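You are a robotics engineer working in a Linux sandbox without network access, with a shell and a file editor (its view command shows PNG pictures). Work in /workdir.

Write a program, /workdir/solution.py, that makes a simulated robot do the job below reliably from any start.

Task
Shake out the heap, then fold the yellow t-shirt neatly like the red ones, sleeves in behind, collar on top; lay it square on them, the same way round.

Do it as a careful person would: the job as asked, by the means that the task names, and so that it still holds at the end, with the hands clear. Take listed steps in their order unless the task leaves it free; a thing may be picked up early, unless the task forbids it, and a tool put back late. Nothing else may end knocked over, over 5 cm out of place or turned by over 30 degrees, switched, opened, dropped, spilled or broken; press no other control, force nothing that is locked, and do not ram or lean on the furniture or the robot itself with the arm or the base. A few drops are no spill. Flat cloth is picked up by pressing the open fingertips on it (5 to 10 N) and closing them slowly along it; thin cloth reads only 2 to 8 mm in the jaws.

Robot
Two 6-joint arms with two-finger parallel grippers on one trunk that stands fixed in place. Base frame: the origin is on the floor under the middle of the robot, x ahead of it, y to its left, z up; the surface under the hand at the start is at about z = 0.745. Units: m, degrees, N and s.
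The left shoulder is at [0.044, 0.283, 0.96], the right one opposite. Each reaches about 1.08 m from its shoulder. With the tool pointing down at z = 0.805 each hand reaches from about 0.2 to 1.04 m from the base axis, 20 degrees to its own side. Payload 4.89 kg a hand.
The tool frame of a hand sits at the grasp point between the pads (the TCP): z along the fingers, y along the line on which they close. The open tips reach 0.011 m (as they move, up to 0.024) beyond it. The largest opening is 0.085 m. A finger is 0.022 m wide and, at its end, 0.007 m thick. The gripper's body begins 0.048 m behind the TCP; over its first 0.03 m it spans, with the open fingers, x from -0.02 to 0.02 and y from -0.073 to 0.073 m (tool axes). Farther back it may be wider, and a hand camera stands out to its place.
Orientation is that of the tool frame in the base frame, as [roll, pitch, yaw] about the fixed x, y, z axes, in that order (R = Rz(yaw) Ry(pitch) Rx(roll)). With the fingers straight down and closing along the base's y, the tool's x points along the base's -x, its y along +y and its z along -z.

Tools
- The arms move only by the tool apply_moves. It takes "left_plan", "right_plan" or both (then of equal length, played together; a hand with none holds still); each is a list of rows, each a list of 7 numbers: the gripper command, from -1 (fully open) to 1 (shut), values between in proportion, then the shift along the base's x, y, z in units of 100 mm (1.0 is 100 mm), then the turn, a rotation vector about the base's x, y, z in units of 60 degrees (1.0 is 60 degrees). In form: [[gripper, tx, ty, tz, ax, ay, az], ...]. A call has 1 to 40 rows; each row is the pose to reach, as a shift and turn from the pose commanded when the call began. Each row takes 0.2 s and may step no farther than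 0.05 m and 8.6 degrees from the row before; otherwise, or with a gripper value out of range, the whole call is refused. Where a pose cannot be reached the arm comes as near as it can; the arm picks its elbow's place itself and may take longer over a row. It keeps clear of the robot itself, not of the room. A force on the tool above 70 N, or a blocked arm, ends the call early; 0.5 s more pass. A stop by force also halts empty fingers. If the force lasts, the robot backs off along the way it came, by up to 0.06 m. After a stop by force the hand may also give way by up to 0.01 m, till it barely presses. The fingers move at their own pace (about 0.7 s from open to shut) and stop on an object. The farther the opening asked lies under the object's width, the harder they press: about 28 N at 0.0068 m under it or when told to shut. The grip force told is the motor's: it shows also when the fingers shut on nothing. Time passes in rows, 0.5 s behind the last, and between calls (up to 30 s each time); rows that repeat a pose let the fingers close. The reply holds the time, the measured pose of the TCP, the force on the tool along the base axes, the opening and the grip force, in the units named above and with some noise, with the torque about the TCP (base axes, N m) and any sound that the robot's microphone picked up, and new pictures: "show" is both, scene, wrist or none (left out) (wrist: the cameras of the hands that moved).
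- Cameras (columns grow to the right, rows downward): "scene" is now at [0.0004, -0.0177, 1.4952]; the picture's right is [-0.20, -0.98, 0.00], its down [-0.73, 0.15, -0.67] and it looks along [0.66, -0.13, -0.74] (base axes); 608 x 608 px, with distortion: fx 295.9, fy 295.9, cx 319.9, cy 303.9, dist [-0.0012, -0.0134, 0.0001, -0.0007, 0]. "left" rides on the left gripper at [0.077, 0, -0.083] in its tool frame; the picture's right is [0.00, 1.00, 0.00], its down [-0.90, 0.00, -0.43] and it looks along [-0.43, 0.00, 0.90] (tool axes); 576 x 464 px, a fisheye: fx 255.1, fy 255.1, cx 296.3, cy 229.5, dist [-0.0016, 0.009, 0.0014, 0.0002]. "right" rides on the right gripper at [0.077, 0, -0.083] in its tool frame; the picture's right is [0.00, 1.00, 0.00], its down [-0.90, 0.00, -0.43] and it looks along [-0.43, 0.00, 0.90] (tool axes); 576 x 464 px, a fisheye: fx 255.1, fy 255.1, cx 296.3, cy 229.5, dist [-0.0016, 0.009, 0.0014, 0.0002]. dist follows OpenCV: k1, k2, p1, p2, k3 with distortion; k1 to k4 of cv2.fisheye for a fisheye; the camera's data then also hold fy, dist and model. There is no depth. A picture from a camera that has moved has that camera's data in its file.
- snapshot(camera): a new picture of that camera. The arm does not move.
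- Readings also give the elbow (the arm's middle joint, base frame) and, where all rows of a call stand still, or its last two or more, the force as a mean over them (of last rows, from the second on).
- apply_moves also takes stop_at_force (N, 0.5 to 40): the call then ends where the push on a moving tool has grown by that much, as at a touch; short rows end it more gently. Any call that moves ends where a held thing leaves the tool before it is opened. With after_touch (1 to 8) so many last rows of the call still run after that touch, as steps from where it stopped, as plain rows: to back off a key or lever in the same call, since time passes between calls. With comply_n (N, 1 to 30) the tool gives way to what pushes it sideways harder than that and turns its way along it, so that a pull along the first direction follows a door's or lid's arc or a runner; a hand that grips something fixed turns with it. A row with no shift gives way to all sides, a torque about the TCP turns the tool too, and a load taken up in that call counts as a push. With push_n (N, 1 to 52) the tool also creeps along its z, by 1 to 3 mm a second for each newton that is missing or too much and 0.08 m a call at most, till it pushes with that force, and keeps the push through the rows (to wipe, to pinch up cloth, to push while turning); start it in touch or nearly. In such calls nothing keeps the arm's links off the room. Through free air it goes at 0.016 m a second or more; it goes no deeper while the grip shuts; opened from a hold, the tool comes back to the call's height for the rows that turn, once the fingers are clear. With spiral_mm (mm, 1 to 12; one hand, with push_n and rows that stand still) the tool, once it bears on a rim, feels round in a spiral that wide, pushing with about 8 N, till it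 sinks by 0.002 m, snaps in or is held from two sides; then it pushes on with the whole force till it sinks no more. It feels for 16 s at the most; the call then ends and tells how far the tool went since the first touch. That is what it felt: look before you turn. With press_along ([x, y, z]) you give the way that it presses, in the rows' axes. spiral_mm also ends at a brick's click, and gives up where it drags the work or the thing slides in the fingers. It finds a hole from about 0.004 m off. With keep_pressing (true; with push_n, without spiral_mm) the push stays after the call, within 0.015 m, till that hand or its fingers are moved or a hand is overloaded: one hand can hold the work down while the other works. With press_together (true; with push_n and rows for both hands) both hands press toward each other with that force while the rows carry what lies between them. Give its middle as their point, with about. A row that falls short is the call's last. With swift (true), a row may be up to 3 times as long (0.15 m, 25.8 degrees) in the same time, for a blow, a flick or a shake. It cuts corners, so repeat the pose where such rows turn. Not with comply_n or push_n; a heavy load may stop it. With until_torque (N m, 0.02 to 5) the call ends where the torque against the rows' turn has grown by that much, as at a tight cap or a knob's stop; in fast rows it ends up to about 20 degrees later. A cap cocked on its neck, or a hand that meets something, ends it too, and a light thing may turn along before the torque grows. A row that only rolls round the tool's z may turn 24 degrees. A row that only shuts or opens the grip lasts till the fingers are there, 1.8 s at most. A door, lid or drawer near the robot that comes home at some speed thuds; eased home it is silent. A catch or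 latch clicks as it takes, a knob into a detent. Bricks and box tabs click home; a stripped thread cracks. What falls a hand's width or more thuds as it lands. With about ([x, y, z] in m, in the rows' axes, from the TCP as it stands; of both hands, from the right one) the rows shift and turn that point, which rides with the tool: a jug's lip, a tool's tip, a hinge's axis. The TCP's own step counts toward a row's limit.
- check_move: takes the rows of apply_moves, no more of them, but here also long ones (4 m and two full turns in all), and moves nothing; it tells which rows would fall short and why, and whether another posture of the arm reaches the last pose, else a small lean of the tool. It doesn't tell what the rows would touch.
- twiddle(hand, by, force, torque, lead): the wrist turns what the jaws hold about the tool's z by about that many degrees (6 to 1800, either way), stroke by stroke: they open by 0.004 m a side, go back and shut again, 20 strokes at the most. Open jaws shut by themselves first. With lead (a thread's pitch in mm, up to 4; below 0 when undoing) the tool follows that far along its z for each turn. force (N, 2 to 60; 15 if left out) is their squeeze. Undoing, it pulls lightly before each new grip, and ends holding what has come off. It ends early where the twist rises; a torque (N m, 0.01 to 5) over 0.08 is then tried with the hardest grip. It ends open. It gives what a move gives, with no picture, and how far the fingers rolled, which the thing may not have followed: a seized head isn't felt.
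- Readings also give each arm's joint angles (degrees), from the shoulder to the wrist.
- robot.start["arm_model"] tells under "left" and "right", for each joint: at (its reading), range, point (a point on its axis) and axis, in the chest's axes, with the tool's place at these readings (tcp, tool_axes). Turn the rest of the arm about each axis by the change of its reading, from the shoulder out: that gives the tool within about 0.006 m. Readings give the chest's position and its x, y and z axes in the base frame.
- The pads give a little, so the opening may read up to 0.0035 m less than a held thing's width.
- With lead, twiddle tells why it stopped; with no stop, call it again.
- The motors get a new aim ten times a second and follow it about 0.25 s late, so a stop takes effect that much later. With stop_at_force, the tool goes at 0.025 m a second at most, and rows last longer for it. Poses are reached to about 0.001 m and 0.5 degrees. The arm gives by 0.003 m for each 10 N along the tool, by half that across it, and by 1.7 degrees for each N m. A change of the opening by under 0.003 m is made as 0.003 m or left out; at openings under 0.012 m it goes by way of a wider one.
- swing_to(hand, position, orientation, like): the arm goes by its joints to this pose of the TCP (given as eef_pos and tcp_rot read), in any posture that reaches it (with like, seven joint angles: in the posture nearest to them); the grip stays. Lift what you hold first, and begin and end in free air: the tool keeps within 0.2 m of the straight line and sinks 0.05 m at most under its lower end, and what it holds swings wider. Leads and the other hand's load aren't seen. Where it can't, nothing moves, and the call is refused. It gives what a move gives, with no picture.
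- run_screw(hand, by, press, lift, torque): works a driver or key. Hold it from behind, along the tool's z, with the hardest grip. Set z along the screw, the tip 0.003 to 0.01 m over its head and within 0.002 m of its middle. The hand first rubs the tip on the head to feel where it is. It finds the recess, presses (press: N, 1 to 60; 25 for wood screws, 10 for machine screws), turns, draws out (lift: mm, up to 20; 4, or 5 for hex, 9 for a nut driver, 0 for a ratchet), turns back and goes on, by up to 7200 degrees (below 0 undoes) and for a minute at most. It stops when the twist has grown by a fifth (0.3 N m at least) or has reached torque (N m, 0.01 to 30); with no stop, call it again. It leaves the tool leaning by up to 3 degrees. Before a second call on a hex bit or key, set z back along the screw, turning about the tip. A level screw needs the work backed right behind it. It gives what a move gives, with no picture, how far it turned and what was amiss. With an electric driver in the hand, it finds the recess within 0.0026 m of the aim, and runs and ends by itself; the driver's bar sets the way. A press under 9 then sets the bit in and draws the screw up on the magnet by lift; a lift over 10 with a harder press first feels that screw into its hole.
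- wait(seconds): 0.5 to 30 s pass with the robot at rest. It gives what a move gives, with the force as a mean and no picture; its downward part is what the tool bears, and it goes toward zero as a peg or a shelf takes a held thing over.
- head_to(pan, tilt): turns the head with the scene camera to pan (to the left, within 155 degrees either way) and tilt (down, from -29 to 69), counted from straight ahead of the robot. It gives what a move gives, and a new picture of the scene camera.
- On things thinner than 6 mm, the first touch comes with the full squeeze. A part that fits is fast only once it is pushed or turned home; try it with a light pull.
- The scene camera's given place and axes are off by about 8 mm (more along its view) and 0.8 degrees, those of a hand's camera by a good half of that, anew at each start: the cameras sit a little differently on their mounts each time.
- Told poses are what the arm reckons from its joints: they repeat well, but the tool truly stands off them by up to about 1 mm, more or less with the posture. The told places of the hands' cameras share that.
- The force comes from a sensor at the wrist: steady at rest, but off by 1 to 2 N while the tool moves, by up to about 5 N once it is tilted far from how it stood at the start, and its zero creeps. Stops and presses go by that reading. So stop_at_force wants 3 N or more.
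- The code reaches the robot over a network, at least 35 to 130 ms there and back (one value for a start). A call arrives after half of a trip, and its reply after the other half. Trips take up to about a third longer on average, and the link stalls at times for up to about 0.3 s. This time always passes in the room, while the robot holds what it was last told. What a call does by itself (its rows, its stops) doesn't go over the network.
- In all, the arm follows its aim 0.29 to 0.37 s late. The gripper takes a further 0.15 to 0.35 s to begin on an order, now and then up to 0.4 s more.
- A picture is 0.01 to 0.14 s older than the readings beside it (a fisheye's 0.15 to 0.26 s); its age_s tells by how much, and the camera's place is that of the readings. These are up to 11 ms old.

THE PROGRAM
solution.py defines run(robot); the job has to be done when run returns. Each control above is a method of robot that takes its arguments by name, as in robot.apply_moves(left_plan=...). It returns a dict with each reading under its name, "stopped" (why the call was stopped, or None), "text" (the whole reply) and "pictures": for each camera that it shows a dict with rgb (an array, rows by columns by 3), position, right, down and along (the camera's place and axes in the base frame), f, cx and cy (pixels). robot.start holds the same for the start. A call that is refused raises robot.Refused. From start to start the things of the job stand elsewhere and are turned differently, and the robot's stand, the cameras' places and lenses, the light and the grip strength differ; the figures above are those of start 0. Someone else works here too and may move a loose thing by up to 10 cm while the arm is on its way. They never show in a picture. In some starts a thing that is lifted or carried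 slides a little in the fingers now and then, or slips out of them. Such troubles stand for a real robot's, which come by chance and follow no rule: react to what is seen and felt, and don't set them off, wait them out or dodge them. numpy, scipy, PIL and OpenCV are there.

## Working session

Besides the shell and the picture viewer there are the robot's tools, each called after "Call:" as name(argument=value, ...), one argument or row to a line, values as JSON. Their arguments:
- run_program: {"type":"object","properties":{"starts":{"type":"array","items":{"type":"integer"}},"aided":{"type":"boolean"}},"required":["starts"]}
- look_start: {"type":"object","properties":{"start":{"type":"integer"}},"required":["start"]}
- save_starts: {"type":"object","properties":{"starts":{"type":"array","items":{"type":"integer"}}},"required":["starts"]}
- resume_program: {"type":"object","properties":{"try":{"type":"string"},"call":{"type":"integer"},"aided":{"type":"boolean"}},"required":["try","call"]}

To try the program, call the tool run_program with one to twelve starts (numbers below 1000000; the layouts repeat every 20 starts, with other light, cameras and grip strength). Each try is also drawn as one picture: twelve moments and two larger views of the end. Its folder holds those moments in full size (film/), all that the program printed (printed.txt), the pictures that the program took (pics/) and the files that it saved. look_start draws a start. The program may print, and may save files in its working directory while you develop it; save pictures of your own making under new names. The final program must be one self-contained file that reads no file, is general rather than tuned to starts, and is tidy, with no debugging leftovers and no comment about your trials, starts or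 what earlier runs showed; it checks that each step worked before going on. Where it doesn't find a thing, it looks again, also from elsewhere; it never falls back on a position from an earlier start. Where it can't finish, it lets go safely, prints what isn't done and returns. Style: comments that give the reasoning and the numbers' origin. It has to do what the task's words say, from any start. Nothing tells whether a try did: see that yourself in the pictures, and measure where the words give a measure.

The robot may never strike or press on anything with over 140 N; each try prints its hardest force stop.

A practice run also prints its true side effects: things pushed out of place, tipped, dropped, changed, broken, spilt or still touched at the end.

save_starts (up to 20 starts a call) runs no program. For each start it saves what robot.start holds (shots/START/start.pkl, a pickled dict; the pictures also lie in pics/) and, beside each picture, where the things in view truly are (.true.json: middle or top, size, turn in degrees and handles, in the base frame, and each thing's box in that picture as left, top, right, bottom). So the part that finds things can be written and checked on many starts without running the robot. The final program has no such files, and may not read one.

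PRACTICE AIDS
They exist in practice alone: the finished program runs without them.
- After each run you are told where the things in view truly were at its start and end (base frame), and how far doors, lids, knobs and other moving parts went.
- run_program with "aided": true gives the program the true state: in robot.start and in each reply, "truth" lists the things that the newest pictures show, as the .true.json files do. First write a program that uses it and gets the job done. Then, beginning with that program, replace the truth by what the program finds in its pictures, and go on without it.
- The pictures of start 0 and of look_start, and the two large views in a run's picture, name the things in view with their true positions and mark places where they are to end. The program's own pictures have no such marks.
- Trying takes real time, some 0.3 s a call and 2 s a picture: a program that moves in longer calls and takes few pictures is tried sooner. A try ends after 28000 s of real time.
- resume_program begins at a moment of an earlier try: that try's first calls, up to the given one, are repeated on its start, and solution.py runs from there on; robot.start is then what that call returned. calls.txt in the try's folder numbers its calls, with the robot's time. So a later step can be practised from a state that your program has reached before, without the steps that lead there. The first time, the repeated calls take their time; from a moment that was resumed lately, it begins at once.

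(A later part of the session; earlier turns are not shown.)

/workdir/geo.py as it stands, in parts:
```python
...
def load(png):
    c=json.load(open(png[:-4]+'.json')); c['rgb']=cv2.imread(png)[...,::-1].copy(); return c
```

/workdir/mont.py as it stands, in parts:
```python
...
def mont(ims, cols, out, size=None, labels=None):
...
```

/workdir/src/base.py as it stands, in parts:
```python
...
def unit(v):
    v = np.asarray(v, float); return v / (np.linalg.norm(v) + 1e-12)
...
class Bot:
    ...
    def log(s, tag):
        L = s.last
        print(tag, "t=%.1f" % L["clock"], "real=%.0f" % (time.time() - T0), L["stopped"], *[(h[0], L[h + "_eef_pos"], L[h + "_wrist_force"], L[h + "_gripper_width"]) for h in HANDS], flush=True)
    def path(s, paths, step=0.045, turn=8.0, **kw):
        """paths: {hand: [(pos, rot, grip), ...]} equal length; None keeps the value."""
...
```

View /workdir/v/a.jpg

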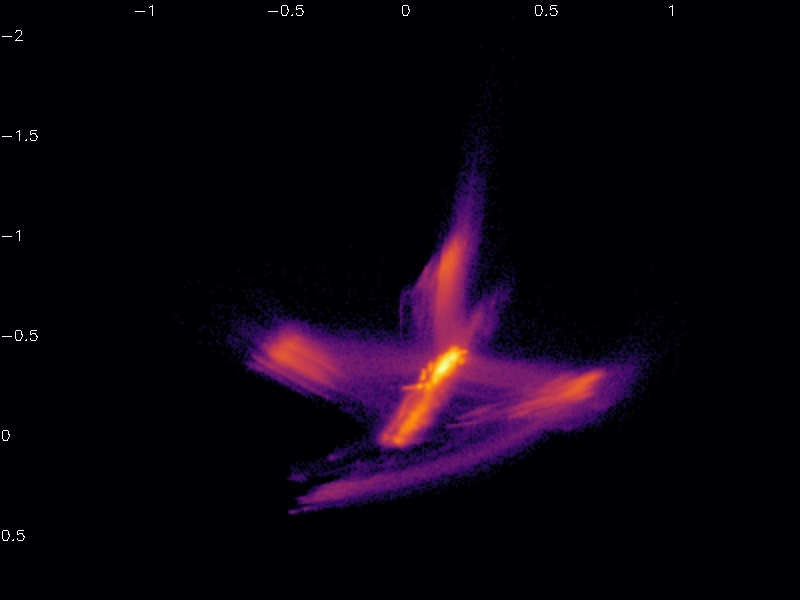

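```bash
cd /workdir; cat > src/see.py <<'EOF'
TOP = 0.745
def project(cam, P):
    d = np.asarray(P, float) - cam["position"]
    x, y, z = d @ cam["right"], d @ cam["down"], d @ cam["along"]
    k = cam["dist"]
    if cam["model"] == "fisheye":
        r = np.hypot(x, y) + 1e-12; t = np.arctan2(r, z)
        g = t * (1 + k[0] * t**2 + k[1] * t**4 + k[2] * t**6 + k[3] * t**8) / r
        u, v, ok = x * g, y * g, t < 1.08
    else:
        a, b = x / np.maximum(z, 1e-3), y / np.maximum(z, 1e-3); r2 = a * a + b * b
        g = 1 + k[0] * r2 + k[1] * r2**2 + k[4] * r2**3
        u = a * g + 2 * k[2] * a * b + k[3] * (r2 + 2 * a * a)
        v = b * g + k[2] * (r2 + 2 * b * b) + 2 * k[3] * a * b
        ok = (z > 0.02) & (r2 < 2.8)
    u, v = cam["f"] * u + cam["cx"], cam["fy"] * v + cam["cy"]
    H, W = cam["rgb"].shape[:2]
    return u, v, ok & (u > 1) & (u < W - 2) & (v > 1) & (v < H - 2)

def side(d):
    return np.array([-d[1], d[0]])
def heading(a):
    return np.array([np.cos(a), np.sin(a)])
def at(p, z):
    return np.array([p[0], p[1], z])
def disc(r):
    return cv2.getStructuringElement(cv2.MORPH_ELLIPSE, (2 * int(r) + 1,) * 2)
def opened(m, r):
    return cv2.morphologyEx(m.astype(np.uint8), cv2.MORPH_OPEN, disc(r)) > 0
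def closed(m, r):
    return cv2.morphologyEx(m.astype(np.uint8), cv2.MORPH_CLOSE, disc(r)) > 0
def grown(m, r):
    return cv2.dilate(m.astype(np.uint8), disc(r)) > 0
def largest(m):
    n, lab, st, _ = cv2.connectedComponentsWithStats(m.astype(np.uint8))
    return ndi.binary_fill_holes(lab == 1 + np.argmax(st[1:, 4])) if n > 1 else np.zeros(m.shape, bool)

class View:
    """A picture redrawn on a plane, true to scale."""
    def __init__(s, cam, centre, half, res=0.002, z=TOP, up=(1.0, 0.0)):
        s.cam, s.centre, s.res, s.z = cam, np.asarray(centre, float)[:2], res, z
        s.n = int(round(half / res)); s.up = unit(up); s.left = side(s.up)
        c, r = np.meshgrid(np.arange(2 * s.n + 1), np.arange(2 * s.n + 1))
        s.xy = s.world(np.dstack([c, r]))
        u, v, s.seen = project(cam, np.dstack([s.xy, np.full(c.shape, z)]))
        s.rgb = cv2.remap(cam["rgb"], np.where(s.seen, u, -9).astype(np.float32), v.astype(np.float32), cv2.INTER_LINEAR)
        f = np.log(cv2.GaussianBlur(s.rgb.astype(np.float32), (0, 0), 0.8) + 4)
        a, b = f[..., 0] - f[..., 1], f[..., 2] - f[..., 1]
        s.light, s.a, s.b = f[..., 1], a, b
        lit = s.seen & (f.max(-1) > np.log(30))
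        s.yellow = lit & (-b - 1.8 * a > 0.27) & (b < -0.42) & (a > -0.12)
        s.red = lit & (a + 0.5 * b > 0.22) & (a > 0.3)
        s.green = lit & (a < -0.15) & (b < -0.1)
        s.blue = lit & (b - a > 0.25) & (b > 0.08)
        s.wood = lit & (b < -0.19) & (a > 0) & ~s.yellow & ~s.red
    def world(s, px):
        px = np.asarray(px, float)
        return s.centre + s.res * ((s.n - px[..., 1:2]) * s.up + (s.n - px[..., 0:1]) * s.left)
    def pixel(s, p):
        d = (np.asarray(p, float)[..., :2] - s.centre) / s.res
        return np.stack([s.n - d @ s.left, s.n - d @ s.up], -1)
    def value(s, img, p):
        px = s.pixel(p)
        return ndi.map_coordinates(img.astype(np.float32), [px[..., 1], px[..., 0]], order=1)
    def outline(s, m):
        cs = cv2.findContours(m.astype(np.uint8), cv2.RETR_EXTERNAL, cv2.CHAIN_APPROX_NONE)[0]
        return s.world(max(cs, key=cv2.contourArea)[:, 0])
    def area(s, m):
        return m.sum() * s.res**2
    def shirt(s):
        y = opened(s.yellow, max(1, 0.002 / s.res))
        return largest(y | (closed(y | s.blue, 0.004 / s.res) & ndi.binary_fill_holes(closed(y, 0.03 / s.res))))

class Table:
    def __init__(s, corner, angle):
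        s.o, s.angle = np.asarray(corner, float), angle
        s.u = heading(angle); s.v = -side(s.u)
    def at(s, u, v):
        return s.o + u * s.u + v * s.v
    def uv(s, p):
        d = np.asarray(p)[..., :2] - s.o
        return np.stack([d @ s.u, d @ s.v], -1)

def find_table(cams, heap):
    views = [View(c, heap + [0, -0.15], 0.85, 0.004, TOP) for c in cams]
    maps = []
    for w in views:
        near = w.wood & (np.linalg.norm(w.xy - heap, axis=-1) < 0.3)
        if near.sum() < 500: continue
        level = np.percentile(w.light[near], 70)
        top = np.clip(1 + (w.light - level) / 0.9, 0, 1.2) * np.clip(w.b / np.median(w.b[near]), 0, 1) * w.wood
        maps.append((w, top))
    best = (-1, None)
    def score(angles, us, vs):
        best = (-1, None)
        run = np.arange(0.03, 0.7, 0.01)
        for ang in angles:
            T = Table(heap, ang); U, V = np.arange(-0.72, 0.72, 0.004), np.arange(-0.44, 0.72, 0.004)
            P = heap + U[:, None, None] * T.u + V[None, :, None] * T.v
            front = left = 0
            for w, top in maps:
                g = w.value(top, P); ok = w.value(w.seen & ~grown(w.yellow | w.green | w.red, 3), P) > 0.5
                front = front + np.clip(np.roll(g, -2, 0) - np.roll(g, 2, 0), 0, 0.4) * ok * (np.roll(g, -8, 0) > 0.45)
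                left = left + np.clip(np.roll(g, -2, 1) - np.roll(g, 2, 1), 0, 0.4) * ok * (np.roll(g, -4, 1) > 0.45)
            F, L = np.cumsum(ndi.gaussian_filter1d(front, 1, axis=0), 1), np.cumsum(ndi.gaussian_filter1d(left, 1, axis=1), 0)
            n = 170
            S = (F[:-n, n:] - F[:-n, :-n]) + (L[n:, :-n] - L[:-n, :-n])
            S[U[:-n] > -0.1] = 0; S[:, V[:-n] > 0] = 0
            i, j = np.unravel_index(np.argmax(S), S.shape)
            if S[i, j] > best[0]: best = (S[i, j], Table(T.at(U[i], V[j]), ang))
        return best
    _, T = score(np.radians(np.arange(-60, 61, 3.0)), 0, 0)
    q, T = score(T.angle + np.radians(np.arange(-2, 2.1, 0.5)), 0, 0)
    return T, q
EOF
sed -i 's/^from scipy.spatial.transform.*/from scipy import ndimage as ndi\nfrom scipy.spatial.transform import Rotation as Rot/' src/base.py
cat src/base.py src/kin.py src/see.py > lib.py; cat > /tmp/t.py <<'EOF'
import sys; sys.path.insert(0,'/workdir')
from lib import *; import pickle; from mont import mont
O=[]
for i in range(20):
    s=pickle.load(open(f'shots/{i}/start.pkl','rb')); t0=time.time()
    w=View(s['pictures']['scene'],[0.65,-0.1],0.7,0.004,TOP+0.03); m=w.shirt(); heap=w.xy[m].mean(0)
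    T,q=find_table(list(s['pictures'].values()),heap)
    print(i,T.o.round(3),round(np.degrees(T.angle),1),round(q),T.uv(heap).round(2),round(w.area(m),4),'%.1fs'%(time.time()-t0))
    w=View(s['pictures']['right'],T.at(0.35,0.35),0.5,0.003,TOP); im=w.rgb.copy()
    for m,c in ((w.yellow,(255,255,0)),(w.red,(255,0,255)),(w.green,(0,255,0)),(w.blue,(0,255,255))):
        cv2.drawContours(im,cv2.findContours(m.astype(np.uint8),cv2.RETR_LIST,1)[0],-1,c,1)
    cv2.polylines(im,[w.pixel(np.array([T.at(.7,0),T.at(0,0),T.at(0,.7)])).round().astype(np.int32)],False,(255,0,0),1)
    O.append(im[...,::-1])
mont(O,5,'v/a.jpg')
EOF
python3 /tmp/t.py
```

```text
0 [0.352 0.114] 0.5 277 [0.33 0.12] 0.0324 1.4s
1 [0.448 0.218] -0.5 200 [0.33 0.11] 0.035 1.3s
2 [0.402 0.076] 0.0 247 [0.35 0.16] 0.0336 1.3s
3 [0.397 0.068] -1.0 250 [0.36 0.18] 0.0303 1.3s
4 [0.229 0.114] 0.5 221 [0.35 0.17] 0.0335 1.3s
5 [0.305 0.162] 0.0 199 [0.28 0.12] 0.0335 1.3s
6 [0.392 0.168] 0.5 316 [0.33 0.13] 0.0383 1.4s
7 [0.348 0.213] 0.0 259 [0.32 0.13] 0.0339 1.3s
8 [0.194 0.168] 0.0 216 [0.35 0.13] 0.0348 1.4s
9 [ 0.445 -0.178] -0.5 297 [0.32 0.16] 0.0352 1.4s
10 [0.242 0.413] 0.0 282 [0.36 0.16] 0.0366 1.4s
11 [0.403 0.175] 0.5 321 [0.3  0.14] 0.0328 1.4s
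12 [0.188 0.064] 0.5 213 [0.34 0.17] 0.0308 1.4s
13 [0.263 0.119] 0.5 242 [0.31 0.15] 0.0328 1.4s
14 [0.347 0.323] 0.5 273 [0.34 0.1 ] 0.0357 1.4s
15 [0.452 0.062] 0.5 252 [0.31 0.12] 0.0332 1.3s
16 [ 0.374 -0.093] 44.5 316 [0.36 0.17] 0.0256 1.4s
17 [0.395 0.018] 0.0 287 [0.36 0.16] 0.0362 1.4s
18 [ 0.372 -0.099] 45.0 326 [0.35 0.18] 0.0298 1.4s
19 [0.448 0.121] 0.0 297 [0.3  0.11] 0.0375 1.4s
```

View /workdir/v/a.jpg

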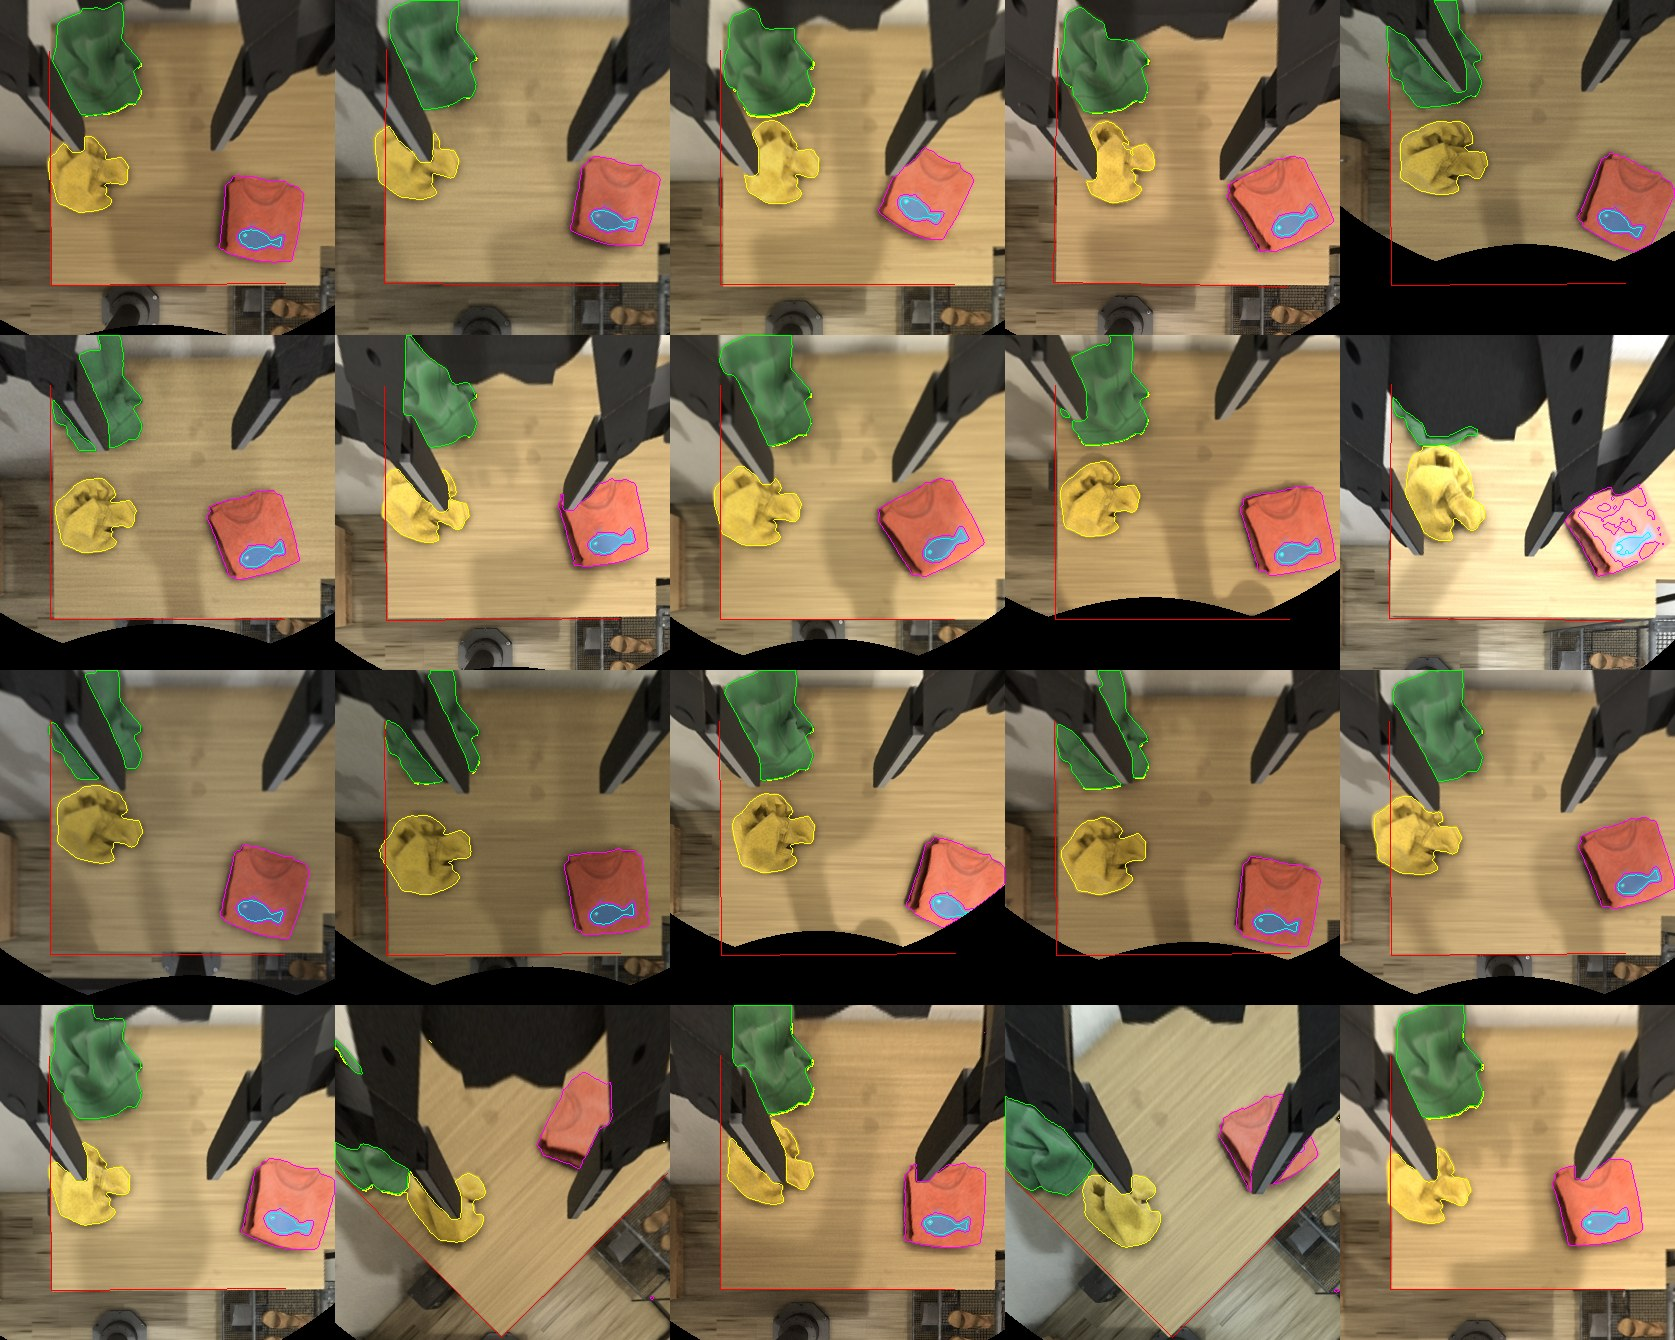

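```bash
cd /workdir; cat > src/base.py <<'EOF'
import time
import numpy as np
import cv2
from scipy import ndimage as ndi
from scipy.spatial.transform import Rotation as Rot

HANDS = ("left", "right")
Z = np.array([0.0, 0.0, 1.0])
SHUT = 0.0
def other(h):
    return "left" if h == "right" else "right"
def unit(v):
    v = np.asarray(v, float); return v / (np.linalg.norm(v) + 1e-12)
def dist(a, b):
    return float(np.linalg.norm(np.asarray(a, float) - b))
class Setback(Exception):
    pass
EOF
cat > src/kin.py <<'EOF'
UPPER, FORE, SIDE, WRIST, HAND = 0.425, 0.392, 0.134, 0.100, 0.242
BASE = {"left": np.array([0.06, 0.42, 0.96]), "right": np.array([0.06, -0.42, 0.96])}

def tool(across, lean=(0.0, 0.0)):
    """Fingers down, closing along `across`, then leaned: lean (degrees, horizontal) is the way the fingers point."""
    y = at(unit(across), 0); lean = np.asarray(lean, float)
    upright = Rot.from_matrix(np.column_stack([np.cross(y, -Z), y, -Z]))
    return Rot.from_rotvec(np.stack([lean[..., 1], -lean[..., 0], 0 * lean[..., 0]], -1), degrees=True) * upright

def over(x, limit, scale):
    return np.maximum(0, (x - limit) / scale) ** 2

def posture(h, p, R, table):
    """cost, and balls that cover the arm, for tool orientations R at p"""
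    s = 1.0 if h == "right" else -1.0
    M = R.as_matrix().reshape(-1, 3, 3); x, y, z = M[..., 0], M[..., 1], M[..., 2]
    dot = lambda a, b: (a * b).sum(-1)
    p5 = p - HAND * z
    d = p5 - BASE[h]; r = np.hypot(d[:, 0], d[:, 1])
    a = np.arctan2(d[:, 1], d[:, 0]) - s * np.arcsin(np.minimum(SIDE / r, 1))
    f = np.stack([np.cos(a), np.sin(a), 0 * a], -1); n = np.cross(Z, f)
    w = np.cross(z, n); sw = np.linalg.norm(w, axis=-1); w /= sw[:, None] + 1e-9
    p4 = p5 - WRIST * w
    u, v = dot(p4 - BASE[h], f), p4[:, 2] - BASE[h][2]; span = np.hypot(u, v)
    el = np.arccos(np.clip((span**2 - UPPER**2 - FORE**2) / (2 * UPPER * FORE), -1, 1))
    sh = np.arctan2(u, v) - np.arctan2(FORE * np.sin(el), UPPER + FORE * np.cos(el))
    roll = np.degrees(np.arctan2(-dot(y, w), -dot(x, w)))
    elbow = BASE[h] + UPPER * (np.sin(sh)[:, None] * f + np.cos(sh)[:, None] * Z)
    p3 = p4 - s * SIDE * n
    line = lambda a, b, k: [a + (b - a) * t for t in np.linspace(0, 1, k)]
    lens = p + 0.077 * x - 0.083 * z
    balls = np.stack(line(BASE[h] + s * SIDE * n, elbow + s * SIDE * n, 6) + line(elbow, p3, 7) + line(p3, p4 + 0.02 * s * n, 3)[1:]
                     + line(p5 + 0.02 * -z, p - 0.07 * z, 4) + [lens, p + 0 * z], 1)
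    uv = table.uv(balls)
    shelf = np.minimum(np.minimum(uv[..., 0] - SHELF_U, SHELF_V - uv[..., 1]), balls[..., 2] - SHELF_Z) + RADII
    cost = (over(span, 0.785, 0.02) + over(-span, -0.23, 0.04) + over(-r, -0.20, 0.03) + over(-sw, -0.6, 0.2)
            + over(np.abs(roll), 140, 22) + over(shelf.max(-1), -0.03, 0.025) + over((uv[..., 0] + RADII).max(-1), 0.7, 0.04)
            + over((TOP + RADII - balls[..., 2])[:, :-1].max(-1), -0.02, 0.015) + over(-u, -0.05, 0.05))
    return cost, balls, roll
RADII = np.array([0.06] * 6 + [0.06] + [0.05] * 6 + [0.05] * 2 + [0.05, 0.045, 0.045, 0.05] + [0.025, 0.02])
SHELF_U, SHELF_V, SHELF_Z = 0.46, 0.0, 1.03

def crowding(a, b):
    gap = np.linalg.norm(a[:, None, :, None] - b[None, :, None], axis=-1) - RADII[:, None] - RADII
    return over(-gap.min((2, 3)), -0.06, 0.035)

class Goal:
    """Where a TCP should be, how it closes, and how it may lean."""
    def __init__(s, p, across, width=None, lean=(0, 0), level=False):
        s.p, s.across, s.width, s.lean, s.level = np.asarray(p, float), unit(across), width, np.asarray(lean, float), level
    def choices(s):
        if s.level:
            leans = np.arange(-40, 41, 5.0)[:, None] * side(s.across)
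        else:
            rings = [(0, 1), (10, 8), (20, 8), (32, 12), (45, 12), (60, 12)]
            leans = np.array([s.lean] + [r * heading(2 * np.pi * (k / n)) for r, n in rings for k in range(n)])
        return leans, (np.linalg.norm(leans - s.lean, axis=1) / (35 if s.level else 70)) ** 2

def solve(goals, table, still={}, last={}):
    """Best leans for simultaneous goals {hand: Goal}; `still` holds the balls of an arm that stays."""
    opt = {}
    for h, g in goals.items():
        leans, cost = g.choices(); R = tool(g.across, leans)
        c, balls, _ = posture(h, g.p, R, table)
        soft = cost + (0.3 * (np.linalg.norm(leans - last[h], axis=1) / 70) ** 2 if h in last else 0)
        for b in still.values():
            c = c + crowding(balls, b)[:, 0]
        keep = np.argsort(c + soft)[:25]
        opt[h] = (leans[keep], c[keep], soft[keep], balls[keep])
    if len(opt) == 1:
        (h, (leans, c, soft, _)), = opt.items()
        return {h: leans[0]}, c[0], soft[0]
    (la, ca, sa, ba), (lb, cb, sb, bb) = opt["left"], opt["right"]
    hard = ca[:, None] + cb + crowding(ba, bb); soft = sa[:, None] + sb
    i, j = np.unravel_index(np.argmin(hard + soft), hard.shape)
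    return {"left": la[i], "right": lb[j]}, hard[i, j], soft[i, j]
EOF
cat > src/move.py <<'EOF'
class Arms:
    def __init__(s, robot):
        s.robot, s.last, s.table = robot, robot.start, None
        s.aim = {h: s.measured(h) for h in HANDS}
        s.width = {h: (SHUT if s.last[h + "_gripper_force"] > 1 else s.last[h + "_gripper_width"]) for h in HANDS}
        s.holding = {h: s.width[h] == SHUT for h in HANDS}
    def measured(s, h):
        return np.array(s.last[h + "_eef_pos"]), Rot.from_euler("xyz", s.last[h + "_tcp_rot"], degrees=True)
    def pos(s, h):
        return s.aim[h][0].copy()
    def lean(s, h):
        z = s.aim[h][1].apply(Z)
        return unit(z[:2]) * np.degrees(np.arccos(np.clip(-z[2], -1, 1)))
    def across(s, h):
        l = s.lean(h)
        return unit((Rot.from_rotvec([-l[1], l[0], 0], degrees=True) * s.aim[h][1]).apply([0, 1, 0])[:2])
    def force(s, h):
        return np.array(s.last[h + "_wrist_force"])
    def body(s, h):
        return posture(h, *s.aim[h], s.table)[1]
    def snap(s, camera):
        return s.robot.snapshot(camera=camera)["pictures"][camera]
    def send(s, rows, **options):
        """rows: {hand: [(position, Rotation, opening)]}"""
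        n = len(next(iter(rows.values())))
        for i in range(0, n, 40):
            plans = {h + "_plan": [[float(np.clip(1 - 2 * w / 0.085, -1, 1)), *((p - s.aim[h][0]) * 10).tolist(),
                                    *((R * s.aim[h][1].inv()).as_rotvec(degrees=True) / 60).tolist()] for p, R, w in rows[h][i:i + 40]] for h in rows}
            s.last = s.robot.apply_moves(**plans, **options)
            short = False
            for h in rows:
                p, R, s.width[h] = rows[h][i:i + 40][-1]
                q, Q = s.measured(h)
                off = dist(p, q) > 0.015 or (Q * R.inv()).magnitude() > 0.1
                s.aim[h] = (q, Q) if s.last["stopped"] or off else (p, R)
                short |= off
            dbg_move(s, rows, short)
            for h in HANDS:
                if s.holding[h] and s.last[h + "_gripper_width"] < 0.0008:
                    s.holding[h] = False
                    raise Setback(f"the cloth slipped out of the {h} hand")
            if s.last["stopped"] and "as much as was asked" in s.last["stopped"]:
                return s.last
            if s.last["stopped"] or short:
                raise Setback(s.last["stopped"] or "an arm fell short of its pose")
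        return s.last
    def run(s, keys, step=0.045, **options):
        """keys: [{hand: (position, (across, lean), opening)}]; straight lines between them"""
        hands = list(keys[0]); rows = {h: [] for h in hands}
        now = {h: (s.pos(h), s.across(h), s.lean(h), s.width[h]) for h in hands}
        for key in keys:
            nxt = {h: tuple(now[h][k] if v is None else v for k, v in enumerate(key[h])) for h in hands}
            turn = {h: s.turn(h, now[h], nxt[h]) for h in hands}
            n = max(max(1, dist(nxt[h][0], now[h][0]) / step, (abs(np.degrees(turn[h])) + dist(nxt[h][2], now[h][2])) / 8.0) for h in hands)
            n = int(np.ceil(n - 1e-6))
            for h in hands:
                (p, a, l, _), (q, _, m, w) = now[h], nxt[h]
                for t in np.arange(1, n + 1) / n:
                    rows[h].append((p + t * (q - p), tool(heading(np.arctan2(a[1], a[0]) + t * turn[h]), l + t * (m - l)), w))
            now = nxt
        return s.send(rows, **options)
    def turn(s, h, a, b):
        """the yaw from a to b that keeps the last joint inside its range"""
        roll = [posture(h, p, tool(across, lean), s.table)[2][0] for p, across, lean, _ in (a, b)]
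        yaw = np.arctan2(side(a[1]) @ b[1], a[1] @ b[1])
        return yaw + 2 * np.pi * np.round((np.radians(roll[1] - roll[0]) * ROLL_SIGN - yaw) / (2 * np.pi))
    def plan(s, steps, alone=False):
        """steps: [{hand: Goal}] -> keys, worst strain, sum of costs"""
        hands = list(steps[0])
        still = {h: s.body(h) for h in HANDS if h not in hands and not alone}
        keys, worst, total, last = [], 0, 0, {}
        for goals in steps:
            last, hard, soft = solve(goals, s.table, still, last)
            keys.append({h: (g.p, g.across, last[h], g.width) for h, g in goals.items()})
            worst, total = max(worst, hard), total + hard + soft
        return keys, worst, total / len(steps)
    def go(s, steps, **options):
        keys, worst, _ = s.plan(steps)
        dbg_plan(keys, worst)
        return s.run(keys, **options)
    def shift(s, moves, width=None, **options):
        return s.run([{h: (s.pos(h) + d, None, None, width) for h, d in moves.items()}], **options)
ROLL_SIGN = -1
EOF
cat > /tmp/t.py <<'EOF'
import sys; sys.path.insert(0,'/workdir')
from lib import *
T=Table([0.3,0.16],0)
for h in HANDS:
  for a in (0,30,-30):
    print(h,a,posture(h,np.array([0.6,0,0.9]),tool(heading(np.radians(90+a))),T)[::2])
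print(tool([0,1],[30,0]).apply(Z), tool([0,1],[0,30]).apply(Z),tool([0,1]).as_matrix())
t=time.time(); print(solve({'left':Goal([0.756,0.089,0.87],[0,1]),'right':Goal([0.768,-0.227,0.87],[0,1])},T),time.time()-t)
print(posture('left',np.array([0.756,0.089,0.87]),tool([0,1]),T)[0])
EOF
cat src/base.py src/see.py src/kin.py src/move.py > lib.py; python3 /tmp/t.py
```

```text
left 0 (array([0.]), array([26.57906504]))
left 30 (array([0.]), array([56.57906504]))
left -30 (array([0.]), array([-3.42093496]))
right 0 (array([0.]), array([-26.57906504]))
right 30 (array([0.]), array([3.42093496]))
right -30 (array([0.]), array([-56.57906504]))
[ 0.5        0.        -0.8660254] [ 0.         0.5       -0.8660254] [[-1.  0.  0.]
 [ 0.  1.  0.]
 [ 0.  0. -1.]]
({'left': array([7.07106781, 7.07106781]), 'right': array([0., 0.])}, np.float64(0.0), np.float64(0.02040816326530612)) 0.0216677188873291
[0.37132899]
```

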